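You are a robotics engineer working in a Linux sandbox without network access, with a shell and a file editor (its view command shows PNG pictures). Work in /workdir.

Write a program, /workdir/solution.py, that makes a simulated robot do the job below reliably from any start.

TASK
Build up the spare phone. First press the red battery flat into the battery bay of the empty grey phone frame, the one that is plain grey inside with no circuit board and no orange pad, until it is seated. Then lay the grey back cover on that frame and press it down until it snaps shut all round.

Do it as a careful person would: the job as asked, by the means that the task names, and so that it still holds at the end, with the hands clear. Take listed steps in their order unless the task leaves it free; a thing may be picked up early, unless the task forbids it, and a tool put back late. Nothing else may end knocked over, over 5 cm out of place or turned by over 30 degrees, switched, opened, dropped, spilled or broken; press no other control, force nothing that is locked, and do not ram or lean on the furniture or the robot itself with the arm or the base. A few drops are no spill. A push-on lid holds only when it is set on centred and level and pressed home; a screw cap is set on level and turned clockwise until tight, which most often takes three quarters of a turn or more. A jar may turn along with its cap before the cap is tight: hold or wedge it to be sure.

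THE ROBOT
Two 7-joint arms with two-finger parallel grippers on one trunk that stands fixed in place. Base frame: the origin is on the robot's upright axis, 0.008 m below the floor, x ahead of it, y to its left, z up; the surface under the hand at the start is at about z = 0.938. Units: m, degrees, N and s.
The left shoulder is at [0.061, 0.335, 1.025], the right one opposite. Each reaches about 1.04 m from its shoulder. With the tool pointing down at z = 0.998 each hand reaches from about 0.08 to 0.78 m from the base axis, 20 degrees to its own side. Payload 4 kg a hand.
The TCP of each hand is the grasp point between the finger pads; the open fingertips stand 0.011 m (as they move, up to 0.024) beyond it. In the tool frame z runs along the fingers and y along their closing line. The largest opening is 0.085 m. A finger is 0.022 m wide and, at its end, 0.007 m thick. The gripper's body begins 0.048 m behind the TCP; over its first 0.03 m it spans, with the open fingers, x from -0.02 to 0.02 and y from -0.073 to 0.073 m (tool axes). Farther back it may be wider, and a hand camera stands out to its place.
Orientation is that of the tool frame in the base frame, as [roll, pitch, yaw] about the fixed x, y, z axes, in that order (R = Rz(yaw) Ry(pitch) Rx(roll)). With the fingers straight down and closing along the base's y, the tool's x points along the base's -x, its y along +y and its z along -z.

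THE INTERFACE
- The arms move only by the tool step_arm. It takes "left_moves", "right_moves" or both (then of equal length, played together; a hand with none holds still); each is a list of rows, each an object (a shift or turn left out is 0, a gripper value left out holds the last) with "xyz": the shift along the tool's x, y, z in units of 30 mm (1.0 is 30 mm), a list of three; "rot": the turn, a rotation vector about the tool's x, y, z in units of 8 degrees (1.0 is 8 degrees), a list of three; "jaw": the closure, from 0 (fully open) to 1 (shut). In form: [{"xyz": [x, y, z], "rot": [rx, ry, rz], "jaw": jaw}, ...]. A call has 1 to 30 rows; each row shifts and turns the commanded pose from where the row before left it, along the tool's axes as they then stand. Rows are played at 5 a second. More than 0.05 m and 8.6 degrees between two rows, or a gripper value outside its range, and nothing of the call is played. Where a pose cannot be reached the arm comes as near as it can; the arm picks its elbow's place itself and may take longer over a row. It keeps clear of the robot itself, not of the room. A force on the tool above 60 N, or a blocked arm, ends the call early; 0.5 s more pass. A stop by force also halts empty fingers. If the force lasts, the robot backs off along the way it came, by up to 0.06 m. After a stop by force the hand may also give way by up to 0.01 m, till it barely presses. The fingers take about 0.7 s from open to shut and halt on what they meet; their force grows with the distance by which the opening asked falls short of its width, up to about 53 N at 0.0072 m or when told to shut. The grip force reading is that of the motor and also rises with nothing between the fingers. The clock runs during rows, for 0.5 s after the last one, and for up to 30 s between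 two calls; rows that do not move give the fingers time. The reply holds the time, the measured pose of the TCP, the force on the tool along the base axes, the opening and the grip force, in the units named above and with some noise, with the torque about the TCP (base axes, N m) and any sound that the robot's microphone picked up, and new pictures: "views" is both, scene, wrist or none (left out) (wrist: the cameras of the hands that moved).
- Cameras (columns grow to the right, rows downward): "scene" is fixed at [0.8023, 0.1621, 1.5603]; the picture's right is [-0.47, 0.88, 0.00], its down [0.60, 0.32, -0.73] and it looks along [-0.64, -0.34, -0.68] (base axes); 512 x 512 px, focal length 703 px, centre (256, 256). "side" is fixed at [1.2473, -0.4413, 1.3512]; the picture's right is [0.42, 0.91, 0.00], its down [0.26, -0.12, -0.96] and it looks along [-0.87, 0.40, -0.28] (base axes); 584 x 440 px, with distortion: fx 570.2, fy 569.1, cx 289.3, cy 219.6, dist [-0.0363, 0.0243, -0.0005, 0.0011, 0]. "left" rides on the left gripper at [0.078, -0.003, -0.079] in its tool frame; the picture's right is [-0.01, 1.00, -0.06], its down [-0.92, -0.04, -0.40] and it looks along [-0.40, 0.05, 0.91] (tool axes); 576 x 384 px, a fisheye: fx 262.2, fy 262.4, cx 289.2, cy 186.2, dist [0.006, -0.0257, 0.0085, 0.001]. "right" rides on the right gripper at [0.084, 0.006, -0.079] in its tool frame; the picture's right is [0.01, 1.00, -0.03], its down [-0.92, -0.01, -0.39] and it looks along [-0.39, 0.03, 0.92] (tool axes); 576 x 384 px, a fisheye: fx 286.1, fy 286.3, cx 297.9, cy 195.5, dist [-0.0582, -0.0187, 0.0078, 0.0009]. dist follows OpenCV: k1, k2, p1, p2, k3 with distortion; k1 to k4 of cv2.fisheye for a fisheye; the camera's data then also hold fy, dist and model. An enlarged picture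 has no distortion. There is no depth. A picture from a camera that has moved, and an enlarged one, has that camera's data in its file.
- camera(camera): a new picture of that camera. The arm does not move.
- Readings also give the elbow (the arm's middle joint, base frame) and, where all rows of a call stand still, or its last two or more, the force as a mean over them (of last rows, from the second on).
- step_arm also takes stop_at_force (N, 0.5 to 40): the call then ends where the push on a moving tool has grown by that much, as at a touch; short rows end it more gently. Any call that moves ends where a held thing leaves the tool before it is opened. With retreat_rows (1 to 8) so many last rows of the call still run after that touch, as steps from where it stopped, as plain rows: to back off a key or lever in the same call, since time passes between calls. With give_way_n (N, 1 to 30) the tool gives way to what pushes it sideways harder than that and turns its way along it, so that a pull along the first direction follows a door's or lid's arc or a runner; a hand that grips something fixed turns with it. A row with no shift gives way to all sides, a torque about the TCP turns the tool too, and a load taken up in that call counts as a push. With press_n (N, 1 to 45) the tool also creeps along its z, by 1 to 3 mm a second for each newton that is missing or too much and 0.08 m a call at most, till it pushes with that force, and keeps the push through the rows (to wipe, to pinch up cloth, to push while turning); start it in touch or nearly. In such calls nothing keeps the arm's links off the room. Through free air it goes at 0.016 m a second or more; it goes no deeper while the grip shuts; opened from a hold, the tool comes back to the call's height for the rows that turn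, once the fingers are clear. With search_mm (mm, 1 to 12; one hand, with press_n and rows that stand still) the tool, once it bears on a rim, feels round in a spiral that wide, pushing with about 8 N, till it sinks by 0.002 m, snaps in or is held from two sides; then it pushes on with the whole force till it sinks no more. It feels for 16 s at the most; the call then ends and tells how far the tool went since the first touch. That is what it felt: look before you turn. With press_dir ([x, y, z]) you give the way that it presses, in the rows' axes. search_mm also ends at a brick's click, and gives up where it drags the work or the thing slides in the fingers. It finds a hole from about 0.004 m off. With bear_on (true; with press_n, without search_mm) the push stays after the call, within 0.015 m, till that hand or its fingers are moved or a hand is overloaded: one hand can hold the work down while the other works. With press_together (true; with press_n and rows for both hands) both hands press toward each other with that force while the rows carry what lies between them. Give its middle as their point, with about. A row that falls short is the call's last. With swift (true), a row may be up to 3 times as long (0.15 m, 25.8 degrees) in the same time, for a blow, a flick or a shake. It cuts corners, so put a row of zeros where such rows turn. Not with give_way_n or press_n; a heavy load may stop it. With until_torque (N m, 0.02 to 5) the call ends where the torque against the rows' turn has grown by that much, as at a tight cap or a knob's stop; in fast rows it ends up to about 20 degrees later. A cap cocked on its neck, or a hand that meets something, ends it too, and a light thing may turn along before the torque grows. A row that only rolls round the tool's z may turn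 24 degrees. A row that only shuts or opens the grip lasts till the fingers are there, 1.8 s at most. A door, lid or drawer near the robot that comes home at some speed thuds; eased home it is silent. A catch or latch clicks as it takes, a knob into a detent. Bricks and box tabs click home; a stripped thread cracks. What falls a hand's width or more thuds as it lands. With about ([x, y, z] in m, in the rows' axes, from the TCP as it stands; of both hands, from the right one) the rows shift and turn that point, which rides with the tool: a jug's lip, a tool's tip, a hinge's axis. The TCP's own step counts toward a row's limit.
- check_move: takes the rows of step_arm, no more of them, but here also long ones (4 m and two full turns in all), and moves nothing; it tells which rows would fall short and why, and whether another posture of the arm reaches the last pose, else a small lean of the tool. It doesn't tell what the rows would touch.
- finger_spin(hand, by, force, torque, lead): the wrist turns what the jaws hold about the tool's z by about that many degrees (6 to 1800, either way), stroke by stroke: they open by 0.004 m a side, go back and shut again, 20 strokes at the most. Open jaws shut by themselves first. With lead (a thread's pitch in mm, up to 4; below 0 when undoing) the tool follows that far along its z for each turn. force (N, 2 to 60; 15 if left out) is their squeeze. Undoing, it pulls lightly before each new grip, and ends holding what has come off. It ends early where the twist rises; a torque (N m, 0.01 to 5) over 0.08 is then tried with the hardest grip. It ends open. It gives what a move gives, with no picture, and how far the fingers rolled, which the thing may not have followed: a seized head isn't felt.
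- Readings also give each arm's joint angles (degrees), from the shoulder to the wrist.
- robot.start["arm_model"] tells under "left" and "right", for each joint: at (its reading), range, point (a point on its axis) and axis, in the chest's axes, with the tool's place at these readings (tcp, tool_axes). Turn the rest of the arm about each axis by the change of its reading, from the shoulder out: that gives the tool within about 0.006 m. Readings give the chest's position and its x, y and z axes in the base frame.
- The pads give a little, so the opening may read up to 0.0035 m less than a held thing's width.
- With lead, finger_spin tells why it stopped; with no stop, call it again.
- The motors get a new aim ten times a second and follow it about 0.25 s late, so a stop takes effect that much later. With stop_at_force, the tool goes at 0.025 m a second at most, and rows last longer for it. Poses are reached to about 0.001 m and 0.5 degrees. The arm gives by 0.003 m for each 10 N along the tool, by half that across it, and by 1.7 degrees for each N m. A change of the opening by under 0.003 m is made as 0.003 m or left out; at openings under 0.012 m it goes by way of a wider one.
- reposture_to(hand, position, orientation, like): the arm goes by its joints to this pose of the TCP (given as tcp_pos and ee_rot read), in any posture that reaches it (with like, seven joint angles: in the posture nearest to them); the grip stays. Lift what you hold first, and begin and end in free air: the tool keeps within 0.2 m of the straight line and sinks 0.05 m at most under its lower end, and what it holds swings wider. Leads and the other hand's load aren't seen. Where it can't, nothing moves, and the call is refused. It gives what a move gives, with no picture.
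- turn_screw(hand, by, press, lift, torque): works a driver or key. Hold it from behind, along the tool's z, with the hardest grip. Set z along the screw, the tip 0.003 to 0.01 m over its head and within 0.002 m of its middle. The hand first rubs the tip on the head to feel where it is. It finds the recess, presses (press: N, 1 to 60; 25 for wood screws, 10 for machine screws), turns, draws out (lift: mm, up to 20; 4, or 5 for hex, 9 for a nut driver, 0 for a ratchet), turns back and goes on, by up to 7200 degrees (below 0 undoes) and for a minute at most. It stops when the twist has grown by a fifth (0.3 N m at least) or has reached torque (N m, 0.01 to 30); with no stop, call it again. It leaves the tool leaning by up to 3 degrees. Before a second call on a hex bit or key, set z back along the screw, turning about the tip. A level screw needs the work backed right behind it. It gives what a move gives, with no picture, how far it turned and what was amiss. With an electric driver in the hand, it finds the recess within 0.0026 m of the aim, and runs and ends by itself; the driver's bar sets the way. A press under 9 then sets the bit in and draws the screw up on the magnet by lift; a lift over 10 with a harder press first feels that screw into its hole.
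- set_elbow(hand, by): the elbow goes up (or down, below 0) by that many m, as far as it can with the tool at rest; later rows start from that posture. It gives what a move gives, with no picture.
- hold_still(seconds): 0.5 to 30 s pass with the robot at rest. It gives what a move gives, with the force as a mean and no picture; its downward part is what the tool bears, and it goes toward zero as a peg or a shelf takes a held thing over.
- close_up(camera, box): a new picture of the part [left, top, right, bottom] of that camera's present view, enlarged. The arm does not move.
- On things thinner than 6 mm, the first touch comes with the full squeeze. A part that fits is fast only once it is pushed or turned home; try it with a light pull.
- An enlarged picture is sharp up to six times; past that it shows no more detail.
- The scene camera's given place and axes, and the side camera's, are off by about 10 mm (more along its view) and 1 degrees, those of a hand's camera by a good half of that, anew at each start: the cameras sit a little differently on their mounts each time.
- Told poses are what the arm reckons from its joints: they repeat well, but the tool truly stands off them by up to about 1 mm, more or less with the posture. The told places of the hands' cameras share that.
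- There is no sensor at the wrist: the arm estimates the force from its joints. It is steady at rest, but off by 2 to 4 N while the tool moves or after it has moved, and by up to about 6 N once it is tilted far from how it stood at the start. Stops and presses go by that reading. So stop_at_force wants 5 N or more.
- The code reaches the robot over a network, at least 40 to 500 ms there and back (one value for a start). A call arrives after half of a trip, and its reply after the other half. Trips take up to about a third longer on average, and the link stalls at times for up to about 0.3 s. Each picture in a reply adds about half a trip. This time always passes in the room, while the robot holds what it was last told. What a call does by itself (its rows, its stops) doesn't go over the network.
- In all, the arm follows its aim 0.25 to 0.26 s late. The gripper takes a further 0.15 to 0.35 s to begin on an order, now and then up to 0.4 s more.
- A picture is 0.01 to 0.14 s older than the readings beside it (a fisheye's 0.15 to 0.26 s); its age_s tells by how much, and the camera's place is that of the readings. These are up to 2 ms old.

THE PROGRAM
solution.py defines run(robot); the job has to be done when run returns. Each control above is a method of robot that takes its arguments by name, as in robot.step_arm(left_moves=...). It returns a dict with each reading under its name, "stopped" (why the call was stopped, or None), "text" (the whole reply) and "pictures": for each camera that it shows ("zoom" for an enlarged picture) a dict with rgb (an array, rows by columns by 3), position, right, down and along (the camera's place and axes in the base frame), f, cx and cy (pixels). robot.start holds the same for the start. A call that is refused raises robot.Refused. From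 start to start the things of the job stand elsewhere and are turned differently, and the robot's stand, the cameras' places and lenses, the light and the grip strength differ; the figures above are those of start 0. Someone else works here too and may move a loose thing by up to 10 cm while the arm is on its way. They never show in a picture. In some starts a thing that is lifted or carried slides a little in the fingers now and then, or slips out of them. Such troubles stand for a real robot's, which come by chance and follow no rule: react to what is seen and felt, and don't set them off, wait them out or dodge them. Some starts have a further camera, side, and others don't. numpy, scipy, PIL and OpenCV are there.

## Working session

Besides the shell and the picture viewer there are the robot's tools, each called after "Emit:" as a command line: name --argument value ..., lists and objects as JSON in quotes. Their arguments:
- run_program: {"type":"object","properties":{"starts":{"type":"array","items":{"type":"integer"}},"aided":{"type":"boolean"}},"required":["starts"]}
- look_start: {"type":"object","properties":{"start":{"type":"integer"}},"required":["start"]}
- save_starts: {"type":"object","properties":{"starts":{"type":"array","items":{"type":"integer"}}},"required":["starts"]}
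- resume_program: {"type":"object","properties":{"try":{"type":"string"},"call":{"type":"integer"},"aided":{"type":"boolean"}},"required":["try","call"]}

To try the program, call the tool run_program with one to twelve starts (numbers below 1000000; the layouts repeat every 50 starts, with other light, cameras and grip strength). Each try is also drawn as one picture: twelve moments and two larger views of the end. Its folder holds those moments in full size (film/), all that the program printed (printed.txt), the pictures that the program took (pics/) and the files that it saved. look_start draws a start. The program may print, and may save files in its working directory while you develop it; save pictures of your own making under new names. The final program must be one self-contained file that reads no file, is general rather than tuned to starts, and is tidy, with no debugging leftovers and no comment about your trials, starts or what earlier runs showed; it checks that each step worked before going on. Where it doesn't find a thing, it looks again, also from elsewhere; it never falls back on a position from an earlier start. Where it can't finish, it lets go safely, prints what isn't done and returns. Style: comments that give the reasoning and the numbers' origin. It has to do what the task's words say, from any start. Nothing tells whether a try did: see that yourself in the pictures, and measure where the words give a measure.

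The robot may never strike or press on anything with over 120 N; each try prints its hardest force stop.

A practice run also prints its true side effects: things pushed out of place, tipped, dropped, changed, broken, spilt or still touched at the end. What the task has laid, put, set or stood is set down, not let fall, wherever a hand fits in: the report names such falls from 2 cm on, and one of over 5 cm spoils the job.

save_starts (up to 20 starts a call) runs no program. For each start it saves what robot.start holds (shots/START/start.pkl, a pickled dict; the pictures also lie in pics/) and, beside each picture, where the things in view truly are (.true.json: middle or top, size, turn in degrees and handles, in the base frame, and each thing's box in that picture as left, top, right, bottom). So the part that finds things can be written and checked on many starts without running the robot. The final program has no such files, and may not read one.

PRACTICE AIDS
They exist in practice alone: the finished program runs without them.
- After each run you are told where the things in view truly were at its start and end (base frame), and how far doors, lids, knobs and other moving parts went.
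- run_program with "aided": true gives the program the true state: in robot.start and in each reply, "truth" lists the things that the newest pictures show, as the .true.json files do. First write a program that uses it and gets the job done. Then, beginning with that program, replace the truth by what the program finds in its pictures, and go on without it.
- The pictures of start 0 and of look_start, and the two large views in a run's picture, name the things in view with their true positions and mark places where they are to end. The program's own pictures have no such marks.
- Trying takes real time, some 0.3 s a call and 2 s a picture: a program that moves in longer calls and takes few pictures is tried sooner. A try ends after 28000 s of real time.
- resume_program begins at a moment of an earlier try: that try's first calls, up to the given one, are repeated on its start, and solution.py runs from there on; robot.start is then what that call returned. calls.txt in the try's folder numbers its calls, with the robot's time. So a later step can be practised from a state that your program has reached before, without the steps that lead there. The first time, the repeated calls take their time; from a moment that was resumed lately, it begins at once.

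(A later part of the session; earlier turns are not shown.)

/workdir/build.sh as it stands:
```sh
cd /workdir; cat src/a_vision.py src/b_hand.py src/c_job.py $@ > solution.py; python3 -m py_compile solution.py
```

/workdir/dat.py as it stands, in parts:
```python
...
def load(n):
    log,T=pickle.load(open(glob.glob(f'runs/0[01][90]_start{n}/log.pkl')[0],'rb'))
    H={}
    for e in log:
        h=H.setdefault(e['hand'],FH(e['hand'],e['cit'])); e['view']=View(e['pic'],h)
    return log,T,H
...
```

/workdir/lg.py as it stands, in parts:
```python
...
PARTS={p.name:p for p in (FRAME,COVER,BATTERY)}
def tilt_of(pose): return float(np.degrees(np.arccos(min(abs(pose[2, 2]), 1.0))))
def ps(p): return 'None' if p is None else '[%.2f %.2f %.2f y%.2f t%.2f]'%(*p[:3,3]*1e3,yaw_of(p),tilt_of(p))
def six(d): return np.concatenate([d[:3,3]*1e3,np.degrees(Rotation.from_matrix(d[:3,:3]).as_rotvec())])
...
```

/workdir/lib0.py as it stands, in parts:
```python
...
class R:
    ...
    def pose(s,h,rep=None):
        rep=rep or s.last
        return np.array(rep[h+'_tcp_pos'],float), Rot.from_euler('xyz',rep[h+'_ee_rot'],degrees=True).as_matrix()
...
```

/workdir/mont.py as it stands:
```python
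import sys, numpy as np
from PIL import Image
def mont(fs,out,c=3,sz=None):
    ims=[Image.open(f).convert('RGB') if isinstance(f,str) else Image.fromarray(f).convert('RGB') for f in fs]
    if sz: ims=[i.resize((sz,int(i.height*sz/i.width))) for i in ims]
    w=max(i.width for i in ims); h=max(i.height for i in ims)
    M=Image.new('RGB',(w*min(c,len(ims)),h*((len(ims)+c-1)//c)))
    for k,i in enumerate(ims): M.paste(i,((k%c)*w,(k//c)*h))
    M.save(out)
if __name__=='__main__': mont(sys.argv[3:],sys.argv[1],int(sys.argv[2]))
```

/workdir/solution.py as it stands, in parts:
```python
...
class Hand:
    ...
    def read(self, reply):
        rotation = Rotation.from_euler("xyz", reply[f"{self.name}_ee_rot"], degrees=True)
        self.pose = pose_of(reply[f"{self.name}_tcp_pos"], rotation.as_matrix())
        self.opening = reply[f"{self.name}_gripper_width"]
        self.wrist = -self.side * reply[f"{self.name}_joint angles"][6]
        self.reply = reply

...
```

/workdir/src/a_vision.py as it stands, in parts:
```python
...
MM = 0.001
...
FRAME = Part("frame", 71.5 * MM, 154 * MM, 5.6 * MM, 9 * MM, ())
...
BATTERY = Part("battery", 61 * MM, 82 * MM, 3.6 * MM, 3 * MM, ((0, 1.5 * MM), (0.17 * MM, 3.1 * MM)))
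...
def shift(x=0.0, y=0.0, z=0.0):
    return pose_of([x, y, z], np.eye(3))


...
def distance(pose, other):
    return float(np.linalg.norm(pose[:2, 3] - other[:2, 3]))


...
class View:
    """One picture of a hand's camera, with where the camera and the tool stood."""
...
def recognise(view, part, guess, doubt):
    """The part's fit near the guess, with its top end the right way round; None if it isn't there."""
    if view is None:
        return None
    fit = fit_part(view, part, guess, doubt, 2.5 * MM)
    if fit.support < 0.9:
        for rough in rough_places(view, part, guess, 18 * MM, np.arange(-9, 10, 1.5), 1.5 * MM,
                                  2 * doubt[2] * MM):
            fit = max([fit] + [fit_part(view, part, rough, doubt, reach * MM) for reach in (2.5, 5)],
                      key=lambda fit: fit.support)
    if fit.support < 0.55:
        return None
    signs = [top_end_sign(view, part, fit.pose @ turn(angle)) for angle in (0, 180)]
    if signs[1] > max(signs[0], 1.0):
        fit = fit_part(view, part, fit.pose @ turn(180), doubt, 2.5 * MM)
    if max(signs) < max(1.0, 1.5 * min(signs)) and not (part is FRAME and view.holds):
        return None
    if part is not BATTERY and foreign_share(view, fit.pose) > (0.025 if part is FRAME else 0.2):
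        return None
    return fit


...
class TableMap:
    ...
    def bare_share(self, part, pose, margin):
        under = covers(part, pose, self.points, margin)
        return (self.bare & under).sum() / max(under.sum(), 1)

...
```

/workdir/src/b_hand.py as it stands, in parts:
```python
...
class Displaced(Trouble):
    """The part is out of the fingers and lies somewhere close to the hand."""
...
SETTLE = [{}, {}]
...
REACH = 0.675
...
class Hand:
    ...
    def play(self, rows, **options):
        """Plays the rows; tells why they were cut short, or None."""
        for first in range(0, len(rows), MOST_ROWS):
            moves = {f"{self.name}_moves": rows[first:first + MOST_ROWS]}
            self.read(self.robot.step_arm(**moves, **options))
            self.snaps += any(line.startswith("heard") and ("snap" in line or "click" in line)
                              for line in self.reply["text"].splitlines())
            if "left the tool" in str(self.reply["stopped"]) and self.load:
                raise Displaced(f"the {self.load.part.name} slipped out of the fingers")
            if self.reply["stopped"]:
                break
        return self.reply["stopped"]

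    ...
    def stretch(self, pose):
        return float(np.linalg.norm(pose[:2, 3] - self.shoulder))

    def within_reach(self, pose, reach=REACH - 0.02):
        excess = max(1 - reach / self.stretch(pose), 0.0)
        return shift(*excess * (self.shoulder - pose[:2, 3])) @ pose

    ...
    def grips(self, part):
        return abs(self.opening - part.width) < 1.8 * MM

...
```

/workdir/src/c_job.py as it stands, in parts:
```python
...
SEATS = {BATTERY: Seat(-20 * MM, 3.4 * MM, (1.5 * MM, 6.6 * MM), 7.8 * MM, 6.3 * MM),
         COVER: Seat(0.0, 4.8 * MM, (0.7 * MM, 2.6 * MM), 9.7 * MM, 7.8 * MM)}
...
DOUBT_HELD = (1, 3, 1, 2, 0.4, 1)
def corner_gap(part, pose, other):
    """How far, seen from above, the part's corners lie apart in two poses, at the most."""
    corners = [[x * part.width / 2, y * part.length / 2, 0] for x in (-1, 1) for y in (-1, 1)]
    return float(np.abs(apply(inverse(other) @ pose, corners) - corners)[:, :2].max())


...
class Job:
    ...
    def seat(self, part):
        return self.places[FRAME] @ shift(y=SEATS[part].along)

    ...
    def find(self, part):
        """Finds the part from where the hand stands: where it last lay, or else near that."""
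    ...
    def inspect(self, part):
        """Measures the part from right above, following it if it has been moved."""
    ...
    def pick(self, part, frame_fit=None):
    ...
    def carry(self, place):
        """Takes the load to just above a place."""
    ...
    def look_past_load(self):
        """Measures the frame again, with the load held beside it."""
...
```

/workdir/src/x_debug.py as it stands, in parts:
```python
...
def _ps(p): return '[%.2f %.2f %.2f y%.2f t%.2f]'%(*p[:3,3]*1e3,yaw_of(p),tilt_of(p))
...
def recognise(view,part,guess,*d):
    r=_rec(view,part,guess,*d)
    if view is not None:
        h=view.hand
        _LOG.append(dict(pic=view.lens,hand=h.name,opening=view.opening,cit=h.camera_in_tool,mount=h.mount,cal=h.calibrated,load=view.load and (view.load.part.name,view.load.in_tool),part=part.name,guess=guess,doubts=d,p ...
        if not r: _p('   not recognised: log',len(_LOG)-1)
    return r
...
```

```bash
cd /workdir && cat src/c_job.py
```

```text
Seat = namedtuple("Seat", "along wall landing loose home")
SEATS = {BATTERY: Seat(-20 * MM, 3.4 * MM, (1.5 * MM, 6.6 * MM), 7.8 * MM, 6.3 * MM),
         COVER: Seat(0.0, 4.8 * MM, (0.7 * MM, 2.6 * MM), 9.7 * MM, 7.8 * MM)}
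BAY = Part("bay", 65 * MM, 86 * MM, 0, 0, ())
FINGERTIPS = Part("fingertips", 22 * MM, 22 * MM, 0, 0, ())
PLAY, SQUEEZE = 7 * MM, 3.3 * MM
GRASP_OFFSETS = np.arange(-30, 31, 3) * MM
LOW, HIGH = 14 * MM, 27 * MM
VANTAGES = [(0.45, 0.15), (0.55, 0.15), (0.37, 0.15), (0.48, 0.30)]
PARKED = (0.45, 0.47)
NEARBY = 0.13
MOST_FAILURES, MOST_SLIPS = 10, 40

DOUBT_UNCALIBRATED = (10, 10, 10, 2, 2, 5)
DOUBT_FRAME = (10, 10, 1.5, 0.3, 0.3, 5)
DOUBT_LOOSE = (10, 10, 4, 2, 2, 5)
DOUBT_HELD = (1, 3, 1, 2, 0.4, 1)


def corner_gap(part, pose, other):
    """How far, seen from above, the part's corners lie apart in two poses, at the most."""
    corners = [[x * part.width / 2, y * part.length / 2, 0] for x in (-1, 1) for y in (-1, 1)]
    return float(np.abs(apply(inverse(other) @ pose, corners) - corners)[:, :2].max())


def finger_room(part, pose, obstacles):
    """The gap between the part and the nearest obstacle beside it, for each of the grasp offsets."""
    x, y, _ = apply(inverse(pose), obstacles).T
    gap = np.abs(x) - part.width / 2
    return np.array([min(gap[(gap > 0) & (np.abs(y - offset) < 13 * MM)], default=22 * MM)
                     for offset in GRASP_OFFSETS])


class Job:
    def __init__(self, robot):
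        self.robot = robot
        self.hands = [Hand(robot, "left"), Hand(robot, "right")]
        self.hand, self.facing = self.hands[0], 90
        self.to_do = [BATTERY, COVER]
        self.places, self.map, self.jammed = {}, None, False

    def seat(self, part):
        return self.places[FRAME] @ shift(y=SEATS[part].along)

    def on_frame(self, part):
        if part not in self.places or FRAME not in self.places:
            return False
        footprint = grid(self.places[part], part.width / 2, part.length / 2, 1 * MM)
        return covers(FRAME, self.places[FRAME], footprint, -2 * MM).any()

    def sight(self, hand, part, guess):
        doubt = DOUBT_UNCALIBRATED
        if hand.calibrated:
            guess, doubt = hand.level(guess), DOUBT_FRAME if part is FRAME else DOUBT_LOOSE
        return recognise(hand.zoom(part, guess, 18 * MM), part, guess, doubt)

    def search(self, view, part, around, radius):
        """Goes through the part-sized outlines in a wide picture and looks closely at each."""
        hand = view.hand
        around = lying(*around[:2, 3], hand.table, 0)
        for guess in rough_places(view, part, around, radius, np.arange(0, 180, 3), 2.5 * MM,
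                                  6 * MM if hand.calibrated else 20 * MM, count=6):
            if min(other.stretch(guess) for other in self.hands) > REACH + 0.03:
                continue
            if part is not BATTERY and foreign_share(view, guess) > 0.3:
                continue
            fit = self.sight(hand, part, guess)
            familiar = part in self.places and distance(guess, self.places[part]) < 60 * MM
            if fit and (part is not COVER or familiar or hole_detail(fit.view, fit.pose) < 0.12):
                return fit
        return None

    def survey(self):
        wanted, found = [FRAME, *self.to_do], {}
        for vantage in VANTAGES:
            for hand in sorted(self.hands, key=lambda hand: hand.pose[1, 3] * hand.side):
                hand.stand_by(*vantage)
            views = [hand.look() for hand in self.hands]
            for part in wanted:
                for view in views[::-1] if part is COVER else views:
                    if part not in found:
                        fit = self.search(view, part, shift(x=0.12) @ view.camera, 0.27)
                        if fit:
                            found[part] = self.places[part] = fit.pose
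            if vantage == VANTAGES[0]:
                overview = views
            if all(part in found for part in self.to_do) and (FRAME in found or self.on_frame(wanted[1])):
                break
        self.map = TableMap(overview, self.places,
                            np.median([place[2, 3] for place in found.values()] or TABLE))
        for part in wanted[:2]:
            if part not in self.places:
                raise Trouble(f"the {part.name} is nowhere to be seen")

    def find(self, part):
        """Finds the part from where the hand stands: where it last lay, or else near that."""
        fit = (self.sight(self.hand, part, self.places[part])
               or self.search(self.hand.look(), part, self.places[part], NEARBY))
        if not fit:
            raise Trouble(f"the {part.name} is no longer where it was")
        self.places[part] = fit.pose
        return fit

    def inspect(self, part):
        """Measures the part from right above, following it if it has been moved."""
        hand = self.hand
        for _ in range(3):
            place = self.places[part]
            above = over(hand.level(place), self.facing, 40 * MM, WIDE_OPEN) @ shift(x=-35 * MM)
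            hand.move(hand.within_reach(above), WIDE_OPEN)
            fit = self.find(part)
            if corner_gap(part, fit.pose, place) < 15 * MM:
                return fit
        raise Trouble(f"the {part.name} keeps moving")

    def free_place(self, part, near, margin, hands):
        """The nearest place in the hands' reach where the part would lie on bare table."""
        shifts = grid(np.eye(4), 0.24, 0.24, 8 * MM).reshape(-1, 3)
        for offset in sorted(shifts, key=np.linalg.norm):
            place = shift(*offset) @ self.hand.level(near)
            footprint = grid(place, part.width / 2, part.length / 2, 5 * MM)
            if (all(hand.stretch(place) < REACH - 0.03 for hand in hands)
                    and not any(covers(other, pose, footprint, margin).any()
                                for other, pose in self.places.items() if other is not part)
                    and self.map.bare_share(part, place, margin) == 1):
                return place
        raise Trouble(f"there is no free place for the {part.name}")

    def calibrate(self, part):
        hand, fits = self.hand, []
        for winding, back, aside, height in ((-125, 20, 55, 90), (-40, 60, -55, 50),
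                                             (40, 20, -55, 80), (125, 60, 55, 50)):
            for _ in range(2):
                place = self.places[part]
                above = down(*place[:2, 3], place[2, 3] + (height + 15) * MM,
                             hand.bearing(place) + winding * hand.side)
                hand.move(hand.within_reach(above @ shift(-back * MM, aside * MM)), WIDE_OPEN)
                fit = self.find(part)
                if distance(fit.pose, place) < 30 * MM:
                    fits.append(fit)
                    break
                fits = []
        if len(fits) < 3:
            raise Trouble(f"the {part.name} was moved while the camera was being checked")
        hand.table = fit.pose[2, 3]
        spot = self.free_place(FINGERTIPS, fit.pose, 22 * MM, [hand])
        hand.move(down(*spot[:2, 3], hand.pose[2, 3], hand.bearing(spot) + hand.winding(hand.pose)), 0.0)
        hand.rise(22 * MM - hand.tip_height)
        hand.table += hand.touch(45 * MM)
        hand.rise(25 * MM)
        mount, place, worst = solve_mount(fits, hand.table)
        if worst > 0.5 * MM:
            raise Trouble(f"the views of the {part.name} do not agree")
        hand.mount, hand.calibrated, self.places[part] = mount, True, place

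    def choose(self, places):
        """The hand, and the way round, that serves these places with most ease; None if none can."""
        options = []
        for hand in self.hands:
            stretch = max(hand.stretch(place) for place in places)
            for facing in (90, -90):
                winding = max(abs(hand.winding(place @ turn(facing))) for place in places)
                cost = (max(stretch, 0.55) + max(stretch - 0.63, 0) + 0.004 * max(winding - 150, 0)
                        + 0.0001 * winding - 0.08 * hand.calibrated)
                if stretch < REACH or len(places) == 1:
                    options.append((cost, hand, facing))
        return min(options, key=lambda option: option[0])[1:] if options else None

    def call_up(self, choice, target):
        """Gets the other hand out of the way, and this one's camera calibrated on the target."""
        self.hand, self.facing = choice
        for other in self.hands:
            if other is not self.hand and other.pose[1, 3] * other.side < PARKED[1] - 0.02:
                other.stand_by(*PARKED)
        if not self.hand.calibrated:
            self.calibrate(target)

    def things_beside(self, part, fit):
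        """The points around a fit where its picture shows other things than the part or the frame."""
        area = (self.hand.level(fit.pose), part.width / 2 + 22 * MM, 45 * MM, 1 * MM)
        points = grid(*area)[clutter(fit.view, *area)[0]]
        return points[~covers(part, fit.pose, points, 9 * MM)
                      & ~covers(FRAME, self.places[FRAME], points, 9 * MM)]

    def frame_beside(self, part, place):
        """The points around the part where the frame would stop a finger too high for a hold."""
        points = grid(place, part.width / 2 + 22 * MM, 45 * MM, 1 * MM)
        raised = covers(FRAME, self.places[FRAME], points, 0.0)
        if part is BATTERY:
            raised &= ~covers(BAY, self.seat(part), points, 0.0)
        hold = points[..., 2] + SEATS[part].wall - self.hand.table - FRAME.height
        return points[raised & (hold < 1.5 * MM)]

    def pick(self, part, frame_fit=None):
        hand = self.hand
        fit = self.inspect(part)
        propped = self.on_frame(part) or fit.pose[2, 3] > hand.table + 2 * MM
        place = fit.pose if propped else hand.level(fit.pose)
        room = finger_room(part, place, np.vstack([self.things_beside(part, fit), self.frame_beside(part, place)]))
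        cost = np.abs(GRASP_OFFSETS) / 8 + np.maximum(15 * MM - room, 0) + (room < 11.5 * MM)
        if frame_fit and part is COVER:
            cost += np.maximum(14 * MM - finger_room(part, frame_fit.pose, self.things_beside(part, frame_fit)), 0)
        if cost.min() >= 1:
            self.shove(part)
        offset = GRASP_OFFSETS[cost.argmin()]
        grasp = place @ shift(y=offset)

        opening = part.width + PLAY
        hand.move(over(grasp, self.facing, 22 * MM, opening), opening)
        hand.move(over(grasp, self.facing, 13 * MM, opening))
        ground = hand.touch(19 * MM) + hand.table - grasp[2, 3]
        if ground > SEATS[part].wall - 1.5 * MM:
            self.shove(part)
        if propped:
            ground = max(ground, 0.0)
        hold = over(grasp, self.facing, ground + 0.5 * MM, part.width)
        hand.rise(hold[2, 3] - hand.pose[2, 3])
        hand.set_opening(part.width - SQUEEZE)
        if not hand.grips(part):
            hand.set_opening(opening)
            self.shove(part)
        hand.load = Load(part, inverse(hold) @ shift(z=0.0 if propped else ground) @ place, place)
        hand.rise(LOW - 4 * MM * propped)

    def shove(self, part):
        """Slides a part that the fingers cannot get round to where they can, or into its bay."""
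        hand, place = self.hand, self.places[part]
        if part is BATTERY and self.on_frame(part):
            points, normals, sides = outline(part)
            bay = hand.level(self.seat(part))
            in_bay = apply(inverse(bay) @ place, points)[:, :2]
            excess = np.abs(in_bay) - [BAY.width / 2, BAY.length / 2]
            worst, axis = np.unravel_index(excess.argmax(), excess.shape)
            weights = np.maximum(excess[:, axis], 1e-6) * (sides == sides[worst])
            across = sides[worst] < 2
            beside = np.average(points, axis=0, weights=weights) + normals[worst] * (10 if across else 14) * MM
            self.hover(place @ shift(*beside))
            hand.rise(FRAME.height + 0.9 * MM - hand.tip_height)
            stroke = np.average(excess[:, axis], weights=weights) + 4.7 * MM
            hand.move(shift(*-np.sign(in_bay[worst, axis]) * stroke * bay[:3, axis]) @ hand.pose, step=3 * MM)
        else:
            way = (self.free_place(part, place, 16 * MM, [hand]) - hand.level(place))[:3, 3]
            way *= min(60 * MM / max(np.linalg.norm(way), MM), 1.0)
            self.feel(place)
            hand.push(6, [{}] * 4 + hand.rows_to(shift(*way) @ hand.pose, 3 * MM))
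        hand.rise(25 * MM)
        raise Displaced(f"the {part.name} had to be slid to a better place")

    def carry(self, place):
        """Takes the load to just above a place."""
        hand = self.hand
        part, in_tool, _ = hand.load
        to_tool = inverse(in_tool)
        way = [pose @ in_tool for pose in hand.way_to(hand.level(place, LOW) @ to_tool)]
        height = HIGH if self.map.things_under(part, way, 8 * MM) else LOW
        if way[0][2, 3] < hand.table + height - 3 * MM:
            hand.move(hand.level(way[0], height) @ to_tool)
        hand.move(hand.level(place, height) @ to_tool)

    def check_load(self):
        """Measures how the load sits in the fingers, as it may have slid."""
        hand = self.hand
        part, in_tool, _ = hand.load
        view = hand.zoom(part, hand.pose @ in_tool, 12 * MM)
        if not hand.grips(part):
            raise Displaced(f"the {part.name} slipped out of the fingers")
        fit = recognise(view, part, view.tool @ in_tool, DOUBT_HELD)
        if not fit:
            raise Trouble(f"the {part.name} does not sit properly in the fingers")
        hand.load = hand.load._replace(in_tool=inverse(view.tool) @ fit.pose)

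    def lower(self, place, tolerance):
        """Lowers the load on to a place, and tells how high above the table it came to rest."""
        hand = self.hand
        part, in_tool, _ = hand.load
        for height in np.linspace(11, 7.5, 6) * MM:
            hand.move(hand.level(place, height) @ inverse(in_tool))
            if corner_gap(part, hand.pose @ in_tool, hand.level(place)) < tolerance:
                break
        hand.touch(height)
        return (hand.pose @ in_tool)[2, 3] - hand.table

    def release(self):
        hand = self.hand
        part, in_tool, _ = hand.load
        self.places[part], hand.load = hand.pose @ in_tool, None
        hand.set_opening(part.width + PLAY)
        hand.rise(30 * MM)

    def set_down(self, place):
        self.carry(place)
        self.lower(place, 3 * MM)
        self.release()

    def look_past_load(self):
        """Measures the frame again, with the load held beside it."""
        hand, part = self.hand, self.hand.load.part
        aside = part.width / 2 + FRAME.width / 2 + 22 * MM
        beside = max((self.places[FRAME] @ shift(x=sign * aside) for sign in (-1, 1)),
                     key=lambda place: self.map.bare_share(part, place, 10 * MM)
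                     - max(hand.stretch(place) - REACH + 0.02, 0) * 20)
        self.carry(hand.within_reach(beside))
        self.find(FRAME)

    def lay(self, part, frame_known):
        hand = self.hand
        lowest, highest = SEATS[part].landing
        for spread in (0, 0.7 * MM, 1.3 * MM):
            if part is COVER and (spread or not frame_known):
                self.look_past_load()
            self.carry(self.seat(part))
            if part is BATTERY:
                self.find(FRAME)
                self.carry(self.seat(part))
            for x, y in [(0, 0)] + [(0, 1), (0, -1), (1, 0), (-1, 0)] * bool(spread):
                self.check_load()
                snaps = hand.snaps
                height = self.lower(self.seat(part) @ shift(x * spread, y * spread),
                                    0.25 * MM if part is COVER else 0.8 * MM)
                if lowest < height < highest or hand.snaps > snaps:
                    return self.release()
                hand.rise(LOW - height)
                if height <= lowest:
                    break
        raise Trouble(f"the {part.name} does not go down into place")

    def hover(self, place):
        """Brings the shut fingers to just above a place."""
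        hand = self.hand
        clear = 22 * MM if hand.opening > 5 * MM else 13 * MM
        if hand.tip_height < clear - 2 * MM:
            hand.rise(clear - hand.tip_height)
        if hand.opening > 5 * MM:
            hand.move(over(hand.level(place), self.facing, clear, 0.0))
            hand.set_opening(0.0)
        hand.move(over(hand.level(place), self.facing, 15 * MM, 0.0))

    def feel(self, place):
        """The height of whatever lies at a place, by a light touch of the shut fingers."""
        self.hover(place)
        return self.hand.touch(15 * MM)

    def rests_in_seat(self, part):
        place = self.inspect(part).pose
        if part is BATTERY:
            frame = self.sight(self.hand, FRAME, self.places[FRAME])
            if not frame:
                return False
            self.places[FRAME] = frame.pose
        slope = np.abs(place[2, :2]) * [part.width * (part is BATTERY), part.length]
        if corner_gap(part, place, self.seat(part)) > 3.5 * MM or slope.max() > 2 * MM + (part is COVER) * MM:
            return False
        if 4.4 * MM < self.feel(place) < SEATS[part].loose:
            return True
        self.hand.rise(25 * MM)
        return False

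    def press(self, part):
        for along in (0, -0.28, 0.28):
            spot = self.places[part] @ shift(y=along * part.length)
            height = self.feel(spot) if along else np.inf
            for force in (20, 36, 45):
                if height > SEATS[part].home:
                    self.hand.push(force)
                    height = self.feel(spot)
            if height > SEATS[part].home:
                self.jammed = True
                raise Trouble(f"the {part.name} does not snap home")
        self.hand.rise(25 * MM)

    def install(self, part):
        if not self.choose([self.places[part], self.seat(part)]):
            self.call_up(self.choose([self.places[part]]), part)
            self.pick(part)
            self.set_down(self.free_place(part, self.places[part], 16 * MM, self.hands))
        self.call_up(self.choose([self.places[part], self.seat(part)]) or self.choose([self.seat(part)]), FRAME)
        stacked = self.on_frame(part)
        if self.jammed or not (stacked and self.rests_in_seat(part)):
            self.jammed = False
            self.pick(part, None if stacked else self.inspect(FRAME))
            self.lay(part, not stacked)
            if not self.rests_in_seat(part):
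                raise Trouble(f"the {part.name} lies askew on the frame")
        self.press(part)

    def let_go(self):
        hand = self.hand
        if hand.load and hand.grips(hand.load.part):
            self.set_down(self.free_place(hand.load.part, hand.load.origin, 16 * MM, [hand]))
        elif hand.load:
            self.release()

    def complete(self, part, trouble):
        failures = slips = 0
        while failures < MOST_FAILURES and slips < MOST_SLIPS:
            try:
                self.let_go()
                if isinstance(trouble, Displaced):
                    self.inspect(part)
                elif trouble or part not in self.places:
                    self.survey()
                self.install(part)
                return True
            except (Trouble, self.robot.Refused) as error:
                print(f"Looking again: {error}.")
                trouble = error
                slips += isinstance(error, Displaced)
                failures += not isinstance(error, Displaced)
        return False


def run(robot):
    job = Job(robot)
    while job.to_do and job.complete(job.to_do[0], None):
        print(f"The {job.to_do.pop(0).name} is pressed home.")
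    for part in job.to_do:
        print(f"Not done: the {part.name} is not pressed home.")
    job.let_go()
    for hand in job.hands:
        hand.stand_by(*PARKED)
```

```bash
cd /workdir && grep -n "tilt_of" src/*.py | head; cat dat.py
```

```text
src/x_debug.py:8:def _ps(p): return '[%.2f %.2f %.2f y%.2f t%.2f]'%(*p[:3,3]*1e3,yaw_of(p),tilt_of(p))
import glob, pickle, sys, time
exec(open('src/a_vision.py').read())
from mont import mont
np.set_printoptions(precision=2,suppress=True,linewidth=170)
class FH:
    load=None
    def __init__(s,name,cit): s.name=name; s.camera_in_tool=cit; s.mount=np.eye(4); s.opening=0.0852; s.calibrated=False
def load(n):
    log,T=pickle.load(open(glob.glob(f'runs/0[01][90]_start{n}/log.pkl')[0],'rb'))
    H={}
    for e in log:
        h=H.setdefault(e['hand'],FH(e['hand'],e['cit'])); e['view']=View(e['pic'],h)
    return log,T,H
STARTS=[1,2,3,4,6,8,9,10,12,14,16,17]
NAMES={'spare phone frame':'FRAME','grey back cover':'COVER','red phone battery':'BAT','customer phone':'cust','black phone under repair':'repair','phone middle frame':'middle'}
def who(T,p):
    d={k:np.hypot(*(p[:2,3]-t['centre'][:2])) for k,t in T.items() if k in NAMES}
    k=min(d,key=d.get); return (NAMES[k],T[k]) if d[k]<0.03 else ('-',None)
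def draw(view,fits):
    im=np.ascontiguousarray(view.lens['rgb']).copy()
    for part,f in fits:
        pose=f.pose if hasattr(f,'pose') else f
        P=apply(pose,outline(part)[0]+[0,0,0.8*part.height]); sh=view.shows(P)
        if hasattr(f,'edges') and len(f.edges.points):
            good=np.abs(misses(f.edges,inverse(view.camera)@pose))*f.edges.weights<0.3e-3
            for uv,g in zip(to_pixels(view.lens,f.edges.rays),good): cv2.circle(im,tuple(int(round(a)) for a in uv),1,(0,255,0) if g else (255,0,255),-1)
            P=P[~sh]; sh=sh[~sh]
        for uv,s in zip(to_pixels(view.lens,apply(inverse(view.camera),P)),sh): cv2.circle(im,tuple(int(round(a)) for a in uv),0 if s else 1,(255,0,0) if s else (0,128,255),-1)
    return im
```

```bash
cd /workdir && python3 - <<'E'
s=open('src/x_debug.py').read()
s=s.replace("def _ps(p):","def tilt_of(pose): return float(np.degrees(np.arccos(min(abs(pose[2, 2]), 1.0))))\ndef _ps(p):")
open('src/x_debug.py','w').write(s)
s=open('src/a_vision.py').read()
s=s.replace("not (part is FRAME and view.holds):","not (part is FRAME and view.holds is BATTERY):")
open('src/a_vision.py','w').write(s)
E
sh build.sh src/x_debug.py; python3 -m pyflakes solution.py 2>&1 | head
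```

```text
python3.13: No module named pyflakes
```

Emit:
run_program --starts '[0,1]'

```text
start 0: the program crashed; ended at 8 s after 6 calls; force stops 0; side effects: none; picture: runs/014_start0/film.png
truly, at the start (base frame, m): spare phone frame middle [0.42, -0.027, 0.941], turned -96.0 degrees; grey back cover middle [0.446, -0.195, 0.941], turned -175.0 degrees; red phone battery middle [0.425, 0.13, 0.94], turned 87.0 degrees; scrap shield can middle [0.603, 0.082, 0.946], turned 106.0 degrees; scrap shield can middle [0.598, 0.063, 0.946], turned -134.0 degrees; steel scrap dish middle [0.606, 0.071, 0.947], turned 106.0 degrees; battery bracket middle [0.603, -0.119, 0.945], turned to 0.0 degrees (shut 0.0, open 95.0); scrap shield can middle [0.617, 0.069, 0.946], turned -14.0 degrees; black phone under repair middle [0.625, -0.123, 0.941], turned 139.0 degrees; corroded green board middle [0.62, 0.233, 0.939], turned -174.0 degrees; green phone battery middle [0.638, -0.108, 0.942], turned 139.0 degrees; cleaner start button middle [0.705, 0.197, 1.011], slid to -0.0 (shut 0.0, open 0.003); phone power key middle [0.57, -0.377, 0.941], slid to -0.0 (shut 0.0, open 0.001); black back cover middle [0.609, -0.361, 0.942], turned 173.0 degrees; hot plate dial middle [0.706, 0.025, 0.996], turned to 0.0 degrees (shut 0.0, open 90.0); customer phone middle [0.609, -0.361, 0.941], turned 173.0 degrees
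truly, at the end (base frame, m): spare phone frame middle [0.42, -0.027, 0.941], turned -96.0 degrees; grey back cover middle [0.446, -0.195, 0.941], turned -175.0 degrees; red phone battery middle [0.425, 0.13, 0.94], turned 87.0 degrees; battery bracket middle [0.603, -0.119, 0.945], turned to 0.0 degrees (shut 0.0, open 95.0); scrap shield can middle [0.603, 0.082, 0.946], turned 106.0 degrees; scrap shield can middle [0.598, 0.063, 0.946], turned -134.0 degrees; steel scrap dish middle [0.606, 0.071, 0.947], turned 106.0 degrees; black phone under repair middle [0.625, -0.123, 0.941], turned 139.0 degrees; scrap shield can middle [0.617, 0.069, 0.946], turned -14.0 degrees; cleaner start button middle [0.705, 0.197, 1.011], slid to -0.0 (shut 0.0, open 0.003); green phone battery middle [0.638, -0.108, 0.942], turned 139.0 degrees; corroded green board middle [0.62, 0.233, 0.939], turned -174.0 degrees; hot plate dial middle [0.706, 0.025, 0.996], turned to 0.0 degrees (shut 0.0, open 90.0); phone power key middle [0.57, -0.377, 0.941], slid to -0.0 (shut 0.0, open 0.001); black back cover middle [0.609, -0.361, 0.942], turned 173.0 degrees; customer phone middle [0.609, -0.361, 0.941], turned 173.0 degrees
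truly, parts that move: battery bracket turns from 0 (shut) to 95 (open) degrees: 0 at the start, 0 to 0 on the way, 0 at the end; cleaner start button slides from 0 (shut) to 3 (open) mm: -0 at the start, -0 to -0 on the way, -0 at the end; phone power key slides from 0 (shut) to 1 (open) mm: -0 at the start, -0 to -0 on the way, -0 at the end; hot plate dial turns from 0 (shut) to 90 (open) degrees: 0 at the start, 0 to 0 on the way, 0 at the end
Traceback (most recent call last):
  File "solution.py", line 1122, in run
    try: _run(_Robot(robot))
         ~~~~^^^^^^^^^^^^^^^
  File "solution.py", line 1026, in run
    while job.to_do and job.complete(job.to_do[0], None):
                        ~~~~~~~~~~~~^^^^^^^^^^^^^^^^^^^^
  File "solution.py", line 1013, in complete
    self.survey()
    ~~~~~~~~~~~^^
  File "solution.py", line 1054, in g
    r=f(*a,**k)
  File "solution.py", line 694, in survey
    fit = self.search(view, part, shift(x=0.12) @ view.camera, 0.27)
  File "solution.py", line 679, in search
    fit = self.sight(hand, part, guess)
  File "solution.py", line 1054, in g
    r=f(*a,**k)
  File "solution.py", line 667, in sight
    return recognise(hand.zoom(part, guess, 18 * MM), part, guess, doubt)
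                     ~~~~~~~~~^^^^^^^^^^^^^^^^^^^^^^
  File "solution.py", line 609, in zoom
    self.read(self.robot.close_up(camera=self.name, box=[int(v) for v in (*low, *high)]))
    ~~~~~~~~~^^^^^^^^^^^^^^^^^^^^^^^^^^^^^^^^^^^^^^^^^^^^^^^^^^^^^^^^^^^^^^^^^^^^^^^^^^^^
  File "solution.py", line 481, in read
    rotation = Rotation.from_euler("xyz", reply[f"{self.name}_ee_rot"], degrees=True)
                                          ~~~~~^^^^^^^^^^^^^^^^^^^^^^^
KeyError: 'left_ee_rot'

start 1: the program crashed; ended at 5 s after 5 calls; force stops 0; side effects: none; picture: runs/014_start1/film.png
truly, at the start (base frame, m): spare phone frame middle [0.445, 0.022, 0.926], turned 81.0 degrees; red phone battery middle [0.489, 0.141, 0.925], turned 107.0 degrees; grey back cover middle [0.514, -0.159, 0.927], turned -169.0 degrees; scrap shield can middle [0.633, 0.108, 0.932], turned -169.0 degrees; scrap shield can middle [0.647, 0.121, 0.932], turned 71.0 degrees; steel scrap dish middle [0.644, 0.111, 0.933], turned 71.0 degrees; scrap shield can middle [0.651, 0.102, 0.932], turned -49.0 degrees; corroded green board middle [0.668, 0.294, 0.925], turned 179.0 degrees; cleaner start button middle [0.759, 0.244, 0.997], slid to -0.0 (shut 0.0, open 0.003); battery bracket middle [0.693, -0.111, 0.93], turned to 0.0 degrees (shut 0.0, open 95.0); green phone battery middle [0.686, -0.075, 0.927], turned -137.0 degrees; hot plate dial middle [0.772, 0.072, 0.981], turned to 0.0 degrees (shut 0.0, open 90.0); black phone under repair middle [0.7, -0.089, 0.927], turned -137.0 degrees
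truly, at the end (base frame, m): spare phone frame middle [0.445, 0.022, 0.926], turned 81.0 degrees; red phone battery middle [0.489, 0.141, 0.925], turned 107.0 degrees; grey back cover middle [0.514, -0.159, 0.927], turned -169.0 degrees; scrap shield can middle [0.633, 0.108, 0.932], turned -169.0 degrees; scrap shield can middle [0.647, 0.121, 0.932], turned 71.0 degrees; steel scrap dish middle [0.644, 0.111, 0.933], turned 71.0 degrees; scrap shield can middle [0.651, 0.102, 0.932], turned -49.0 degrees; battery bracket middle [0.693, -0.111, 0.93], turned to 0.0 degrees (shut 0.0, open 95.0); green phone battery middle [0.686, -0.075, 0.927], turned -137.0 degrees; black phone under repair middle [0.7, -0.089, 0.927], turned -137.0 degrees; corroded green board middle [0.668, 0.294, 0.925], turned 179.0 degrees; cleaner start button middle [0.759, 0.244, 0.997], slid to -0.0 (shut 0.0, open 0.003); phone power key middle [0.659, -0.346, 0.926], slid to -0.0 (shut 0.0, open 0.001); hot plate dial middle [0.772, 0.072, 0.981], turned to 0.0 degrees (shut 0.0, open 90.0); black back cover middle [0.699, -0.331, 0.927], turned 173.0 degrees; customer phone middle [0.699, -0.331, 0.926], turned 173.0 degrees
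truly, parts that move: cleaner start button slides from 0 (shut) to 3 (open) mm: -0 at the start, -0 to -0 on the way, -0 at the end; battery bracket turns from 0 (shut) to 95 (open) degrees: 0 at the start, 0 to 0 on the way, 0 at the end; hot plate dial turns from 0 (shut) to 90 (open) degrees: 0 at the start, 0 to 0 on the way, 0 at the end; phone power key slides from 0 (shut) to 1 (open) mm: -0 at the start, -0 to -0 on the way, -0 at the end
Traceback (most recent call last):
  File "solution.py", line 1122, in run
    try: _run(_Robot(robot))
         ~~~~^^^^^^^^^^^^^^^
  File "solution.py", line 1026, in run
    while job.to_do and job.complete(job.to_do[0], None):
                        ~~~~~~~~~~~~^^^^^^^^^^^^^^^^^^^^
  File "solution.py", line 1013, in complete
    self.survey()
    ~~~~~~~~~~~^^
  File "solution.py", line 1054, in g
    r=f(*a,**k)
  File "solution.py", line 694, in survey
    fit = self.search(view, part, shift(x=0.12) @ view.camera, 0.27)
  File "solution.py", line 679, in search
    fit = self.sight(hand, part, guess)
  File "solution.py", line 1054, in g
    r=f(*a,**k)
  File "solution.py", line 667, in sight
    return recognise(hand.zoom(part, guess, 18 * MM), part, guess, doubt)
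                     ~~~~~~~~~^^^^^^^^^^^^^^^^^^^^^^
  File "solution.py", line 609, in zoom
    self.read(self.robot.close_up(camera=self.name, box=[int(v) for v in (*low, *high)]))
    ~~~~~~~~~^^^^^^^^^^^^^^^^^^^^^^^^^^^^^^^^^^^^^^^^^^^^^^^^^^^^^^^^^^^^^^^^^^^^^^^^^^^^
  File "solution.py", line 481, in read
    rotation = Rotation.from_euler("xyz", reply[f"{self.name}_ee_rot"], degrees=True)
                                          ~~~~~^^^^^^^^^^^^^^^^^^^^^^^
KeyError: 'left_ee_rot'
```

```bash
cd /workdir && python3 - <<'E'
s=open('src/b_hand.py').read()
s=s.replace('''        self.read(self.robot.close_up(camera=self.name, box=[int(v) for v in (*low, *high)]))
        return View(self.reply["pictures"]["zoom"], self)
''','''        reply = self.robot.close_up(camera=self.name, box=[int(v) for v in (*low, *high)])
        return View(reply["pictures"]["zoom"], self)
''')
s=s.replace('''            if "left the tool" in str(self.reply["stopped"]) and self.load:
''','''            if self.load and ("left the tool" in str(self.reply["stopped"]) or not self.grips(self.load.part)):
''')
open('src/b_hand.py','w').write(s)
s=open('src/c_job.py').read()
s=s.replace('''        if not hand.grips(part):
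            raise Displaced(f"the {part.name} slipped out of the fingers")
        fit = recognise(view, part, view.tool @ in_tool, DOUBT_HELD)
        if not fit:
''','''        fit = recognise(view, part, view.tool @ in_tool, DOUBT_HELD)
        if not fit:
            hand.play(SETTLE)
''')
open('src/c_job.py','w').write(s)
E
sh build.sh src/x_debug.py; wc -l src/*.py
```

```text
  437 src/a_vision.py
  173 src/b_hand.py
  421 src/c_job.py
   21 src/e_slip.py
   42 src/x_collect.py
   92 src/x_debug.py
 1186 total
```

Emit:
run_program --starts '[0]'

```text
start 0: the program ran to its end; ended at 274 s after 147 calls; force stops 0; side effects: none; picture: runs/015_start0/film.png
truly, at the start (base frame, m): spare phone frame middle [0.42, -0.027, 0.941], turned -96.0 degrees; grey back cover middle [0.446, -0.195, 0.941], turned -175.0 degrees; red phone battery middle [0.425, 0.13, 0.94], turned 87.0 degrees; scrap shield can middle [0.603, 0.082, 0.946], turned 106.0 degrees; scrap shield can middle [0.598, 0.063, 0.946], turned -134.0 degrees; steel scrap dish middle [0.606, 0.071, 0.947], turned 106.0 degrees; battery bracket middle [0.603, -0.119, 0.945], turned to 0.0 degrees (shut 0.0, open 95.0); scrap shield can middle [0.617, 0.069, 0.946], turned -14.0 degrees; black phone under repair middle [0.625, -0.123, 0.941], turned 139.0 degrees; corroded green board middle [0.62, 0.233, 0.939], turned -174.0 degrees; green phone battery middle [0.638, -0.108, 0.942], turned 139.0 degrees; cleaner start button middle [0.705, 0.197, 1.011], slid to -0.0 (shut 0.0, open 0.003); phone power key middle [0.57, -0.377, 0.941], slid to -0.0 (shut 0.0, open 0.001); black back cover middle [0.609, -0.361, 0.942], turned 173.0 degrees; hot plate dial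 middle [0.706, 0.025, 0.996], turned to 0.0 degrees (shut 0.0, open 90.0); customer phone middle [0.609, -0.361, 0.941], turned 173.0 degrees
truly, at the end (base frame, m): spare phone frame middle [0.42, -0.027, 0.941], turned -96.0 degrees; alcohol dispenser dish middle [0.61, -0.499, 1.023], slid to -0.0 (shut 0.0, open 0.005); alcohol dispenser middle [0.61, -0.499, 0.977], turned 94.0 degrees; phone power key middle [0.57, -0.377, 0.941], slid to -0.0 (shut 0.0, open 0.001); black back cover middle [0.609, -0.361, 0.942], turned 173.0 degrees; customer phone middle [0.609, -0.361, 0.941], turned 173.0 degrees; grey back cover middle [0.446, -0.195, 0.941], turned -175.0 degrees; blue opening pick middle [0.746, -0.451, 0.948], turned 106.0 degrees; corroded green board middle [0.62, 0.233, 0.939], turned -174.0 degrees; phone middle frame middle [0.732, -0.356, 0.95], turned 179.0 degrees; coin vibration motor middle [0.711, -0.287, 0.952], turned 179.0 degrees; small steel strip middle [0.728, -0.288, 0.952], turned 179.0 degrees; cleaner start button middle [0.705, 0.197, 1.011], slid to -0.0 (shut 0.0, open 0.003); small green antenna board middle [0.747, -0.288, 0.952], turned 179.0 degrees; red phone battery middle [0.425, 0.129, 0.94], turned 87.0 degrees; blue keypad board middle [0.813, -0.512, 0.95], turned 100.0 degrees
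truly, parts that move: battery bracket turns from 0 (shut) to 95 (open) degrees: 0 at the start, 0 to 0 on the way, 0 at the end; cleaner start button slides from 0 (shut) to 3 (open) mm: -0 at the start, -0 to -0 on the way, -0 at the end; phone power key slides from 0 (shut) to 1 (open) mm: -0 at the start, -0 to -0 on the way, -0 at the end; hot plate dial turns from 0 (shut) to 90 (open) degrees: 0 at the start, 0 to 0 on the way, 0 at the end; alcohol dispenser dish slides from 0 (shut) to 5 (open) mm: -0 at the start, -0 to -0 on the way, -0 at the end; curing lamp button slides from 0 (shut) to 3 (open) mm: -0 at the start, -0 to -0 on the way, -0 at the end
Looking again: the frame is no longer where it was.
Looking again: the frame is no longer where it was.
Looking again: the frame is no longer where it was.
Looking again: the frame is no longer where it was.
Not done: the battery is not pressed home.
Not done: the cover is not pressed home.
```

```bash
cd /workdir && cut -c1-220 runs/015_start0/dbg.txt | head -70
```

```text
   0.0 > survey 
   5.1    #2 reposture_to  [0.4501, -0.1499, 1.2037] [1.4, -0.2, -1.4] 0.0852 [22.2, 17.9, -4.0, 56.0, 1.2, 106.3, 149.8] []
   6.4 sight  left frame [411.20 -21.90 951.92 y84.00 t0.00] -> Fit(1.00 [412.67 -29.86 939.29 y-96.31 t0.56])
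   6.4 sight  left battery [416.20 125.60 938.00 y87.00 t0.00] -> Fit(1.00 [417.13 127.41 937.78 y86.81 t0.48])
   6.4 sight  right cover [451.60 -197.60 938.00 y6.00 t0.00] -> Fit(1.00 [450.08 -197.61 942.49 y-174.83 t1.20])
   6.4 hole_detail view [450.08 -197.61 942.49 y-174.83 t1.20] -> 28.12
   6.4 > call_up  (left -90) frame
  15.0 sight  left frame [412.67 -29.86 939.29 y-96.31 t0.56] -> Fit(1.00 [413.14 -28.47 937.95 y-96.33 t0.63])
  18.6 sight  left frame [413.14 -28.47 937.95 y-96.33 t0.63] -> Fit(1.00 [419.82 -34.65 937.46 y-96.37 t0.54])
  22.4 sight  left frame [419.82 -34.65 937.46 y-96.37 t0.54] -> Fit(1.00 [426.85 -28.89 936.81 y-96.39 t0.51])
  26.3 sight  left frame [426.85 -28.89 936.81 y-96.39 t0.51] -> Fit(1.00 [421.36 -21.14 937.78 y-96.37 t0.65])
  26.3 free_place  fingertips [421.36 -21.14 937.78 y-96.37 t0.65] 22.00 (left) -> [421.36 50.86 937.78 y-96.37 t0.00]
  35.7 touch -0.58
  37.4 mount [-1.61  5.47  3.  ] [-0.26  0.39  0.3 ] ([419.89 -27.69 937.20 y-96.50 t0.00] 0.08)
  47.5 sight  left frame [419.89 -27.69 937.20 y-96.50 t0.00] -> Fit(1.00 [419.93 -27.90 936.99 y-96.48 t0.12])
  47.5 > pick  battery Fit(1.00 [419.93 -27.90 936.99 y-96.48 t0.12])
  53.6 sight  left battery [417.13 127.41 937.78 y86.81 t0.48] -> Fit(1.00 [424.77 129.78 937.01 y86.66 t0.07])
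  60.5 touch 0.50
  65.3 > lay  battery True
  65.3 > carry  [400.06 -25.65 937.01 y-96.48 t0.12]
  71.5    not recognised: log 9
  71.5 sight  left frame [419.93 -27.90 936.99 y-96.48 t0.12] -> None
  71.5    not recognised: log 10
  71.5 sight  left frame [414.93 -27.90 941.69 y84.00 t0.00] -> None
  71.5    not recognised: log 11
  71.5 sight  left frame [462.43 -70.40 932.71 y168.00 t0.00] -> None
  71.5    not recognised: log 12
  71.5 sight  left frame [469.93 4.60 932.71 y0.00 t0.00] -> None
  71.5    not recognised: log 13
  71.5 sight  left frame [479.93 -145.40 932.71 y96.00 t0.00] -> None
  71.5    not recognised: log 14
  71.5 sight  left frame [402.43 -0.40 932.71 y120.00 t0.00] -> None
  71.5    not recognised: log 15
  71.5 sight  left frame [432.43 -152.90 941.69 y6.00 t0.00] -> None
  71.5 PRINT Looking again: the frame is no longer where it was.
  71.5 free_place  battery [424.77 129.78 937.20 y86.66 t0.00] 16.00 (left) -> [424.77 129.78 937.20 y86.66 t0.00]
  71.5 > carry  [424.77 129.78 937.20 y86.66 t0.00]
  82.1       aim err -0.03 0.87 11.27 yaw 0.04
  85.5       landed -0.10 0.26 0.87 yaw 0.04
  85.5 lower  [424.77 129.78 937.20 y86.66 t0.00] 3.00 -> 0.87
  85.5 > release 
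  89.5 > survey 
  98.3 sight  left frame [421.21 -27.44 937.20 y84.00 t0.00] -> Fit(1.00 [419.97 -28.17 937.43 y-96.49 t0.13])
  98.3 sight  left battery [423.71 127.56 937.20 y87.00 t0.00] -> Fit(1.00 [424.87 129.03 937.11 y86.61 t0.07])
  98.3 sight  right cover [450.30 -199.60 938.00 y6.00 t0.00] -> Fit(1.00 [449.72 -197.74 942.63 y-174.84 t1.24])
  98.3 > call_up  (left -90) frame
 108.7 sight  left frame [419.97 -28.17 937.43 y-96.49 t0.13] -> Fit(1.00 [419.86 -27.92 937.25 y-96.49 t0.10])
 108.7 > pick  battery Fit(1.00 [419.86 -27.92 937.25 y-96.49 t0.10])
 114.7 sight  left battery [424.87 129.03 937.11 y86.61 t0.07] -> Fit(1.00 [424.74 129.61 937.02 y86.59 t0.13])
 121.6 touch 0.40
 126.4 > lay  battery True
 126.4 > carry  [399.99 -25.66 937.26 y-96.49 t0.10]
 132.6    not recognised: log 21
 132.6 sight  left frame [419.86 -27.92 937.25 y-96.49 t0.10] -> None
 132.6    not recognised: log 22
 132.6 sight  left frame [414.86 -27.92 941.68 y84.00 t0.00] -> None
 132.6    not recognised: log 23
 132.6 sight  left frame [452.36 -70.42 937.20 y165.00 t0.00] -> None
 132.6    not recognised: log 24
 132.6 sight  left frame [469.86 4.58 932.72 y0.00 t0.00] -> None
 132.6    not recognised: log 25
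 132.6 sight  left frame [479.86 -145.42 932.72 y96.00 t0.00] -> None
 132.6    not recognised: log 26
 132.6 sight  left frame [432.36 -152.92 941.68 y6.00 t0.00] -> None
 132.6    not recognised: log 27
 132.6 sight  left frame [387.36 -55.42 937.20 y33.00 t0.00] -> None
 132.6 PRINT Looking again: the frame is no longer where it was.
 132.6 free_place  battery [424.74 129.61 937.20 y86.59 t0.00] 16.00 (left) -> [424.74 129.61 937.20 y86.59 t0.00]
 132.6 > carry  [424.74 129.61 937.20 y86.59 t0.00]
 142.6       aim err 0.17 -0.12 11.17 yaw 0.11
```

```bash
cd /workdir && python3 lg.py 015_start0 9 7
```

```text
  unrecognised; plain fit 0.0 [419.93 -27.90 937.20 y-96.48 t0.00] [0.0, 2.4706512689590454] 0.0003979307600477517
```

View /tmp/m.png

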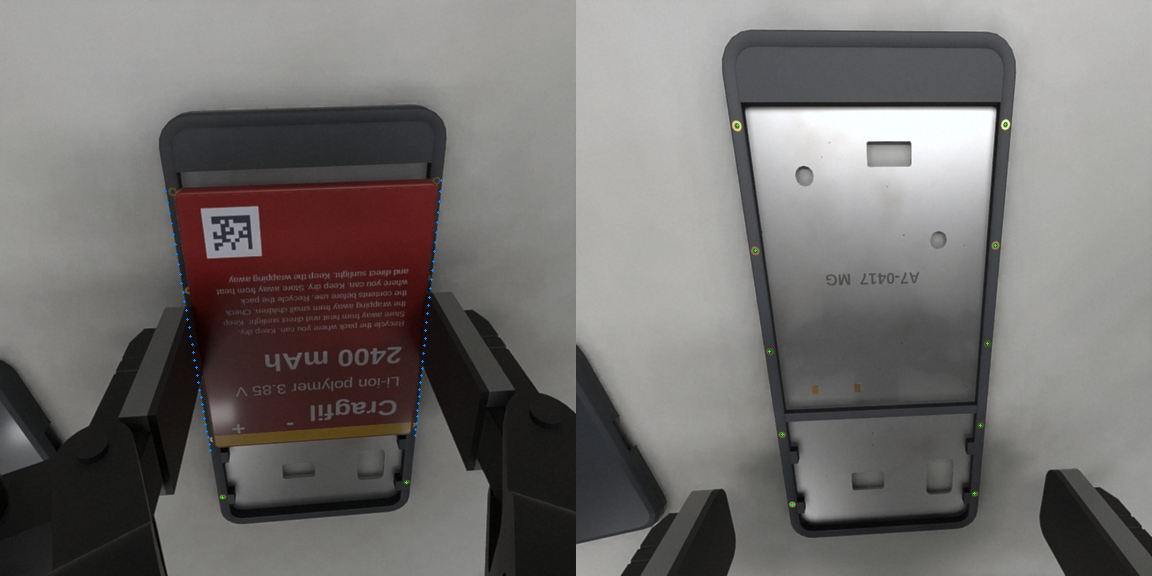

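```bash
cd /workdir && python3 - <<'E'
s=open('src/c_job.py').read()
a=s.index('    def look_past_load(self):'); b=s.index('            for x, y in [(0, 0)]')
s=s[:a]+'''    def look_past_load(self):
        """Measures the frame again, with the load held beside it."""
        hand, part = self.hand, self.hand.load.part
        aside = part.width / 2 + FRAME.width / 2 + 22 * MM
        beside = max((self.places[FRAME] @ shift(x=sign * aside) for sign in (-1, 1)),
                     key=lambda place: self.map.bare_share(part, place, 10 * MM)
                     - max(hand.stretch(place) - REACH + 0.02, 0) * 20 - distance(place, hand.pose) / 2)
        self.carry(hand.within_reach(beside))
        self.find(FRAME)

    def lay(self, part, from_above):
        hand = self.hand
        lowest, highest = SEATS[part].landing
        for spread in (0, 0.7 * MM, 1.3 * MM):
            self.look_past_load()
            if from_above and not spread and corner_gap(FRAME, from_above.pose, self.places[FRAME]) < 1 * MM:
                self.places[FRAME] = from_above.pose
            self.carry(self.seat(part))
'''+s[b:]
s=s.replace('''            self.pick(part, None if stacked else self.inspect(FRAME))
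            self.lay(part, not stacked)
''','''            from_above = None if stacked else self.inspect(FRAME)
            self.pick(part, from_above)
            self.lay(part, from_above)
''')
open('src/c_job.py','w').write(s)
s=open('src/a_vision.py').read()
s=s.replace(" and not (part is FRAME and view.holds is BATTERY):",":")
open('src/a_vision.py','w').write(s)
E
sh build.sh src/x_debug.py; cat runs/015_start0/calls.txt | sed -n 20,45p | cut -c1-150
```

```text
20 35.7 s step_arm
21 37.4 s step_arm
22 44.1 s step_arm
23 46.2 s step_arm
24 47.5 s step_arm
25 47.7 s close_up
26 53.6 s step_arm
27 53.8 s close_up
28 55.5 s step_arm
29 56.8 s step_arm
30 60.5 s step_arm
31 61.7 s step_arm
32 63.8 s step_arm
33 65.3 s step_arm
34 71.5 s step_arm
35 71.6 s close_up
36 72.0 s camera
37 72.5 s close_up
38 72.9 s close_up
39 73.3 s close_up
40 73.7 s close_up
41 74.0 s close_up
42 74.4 s close_up
43 80.8 s step_arm
44 82.1 s step_arm
45 85.5 s step_arm
```

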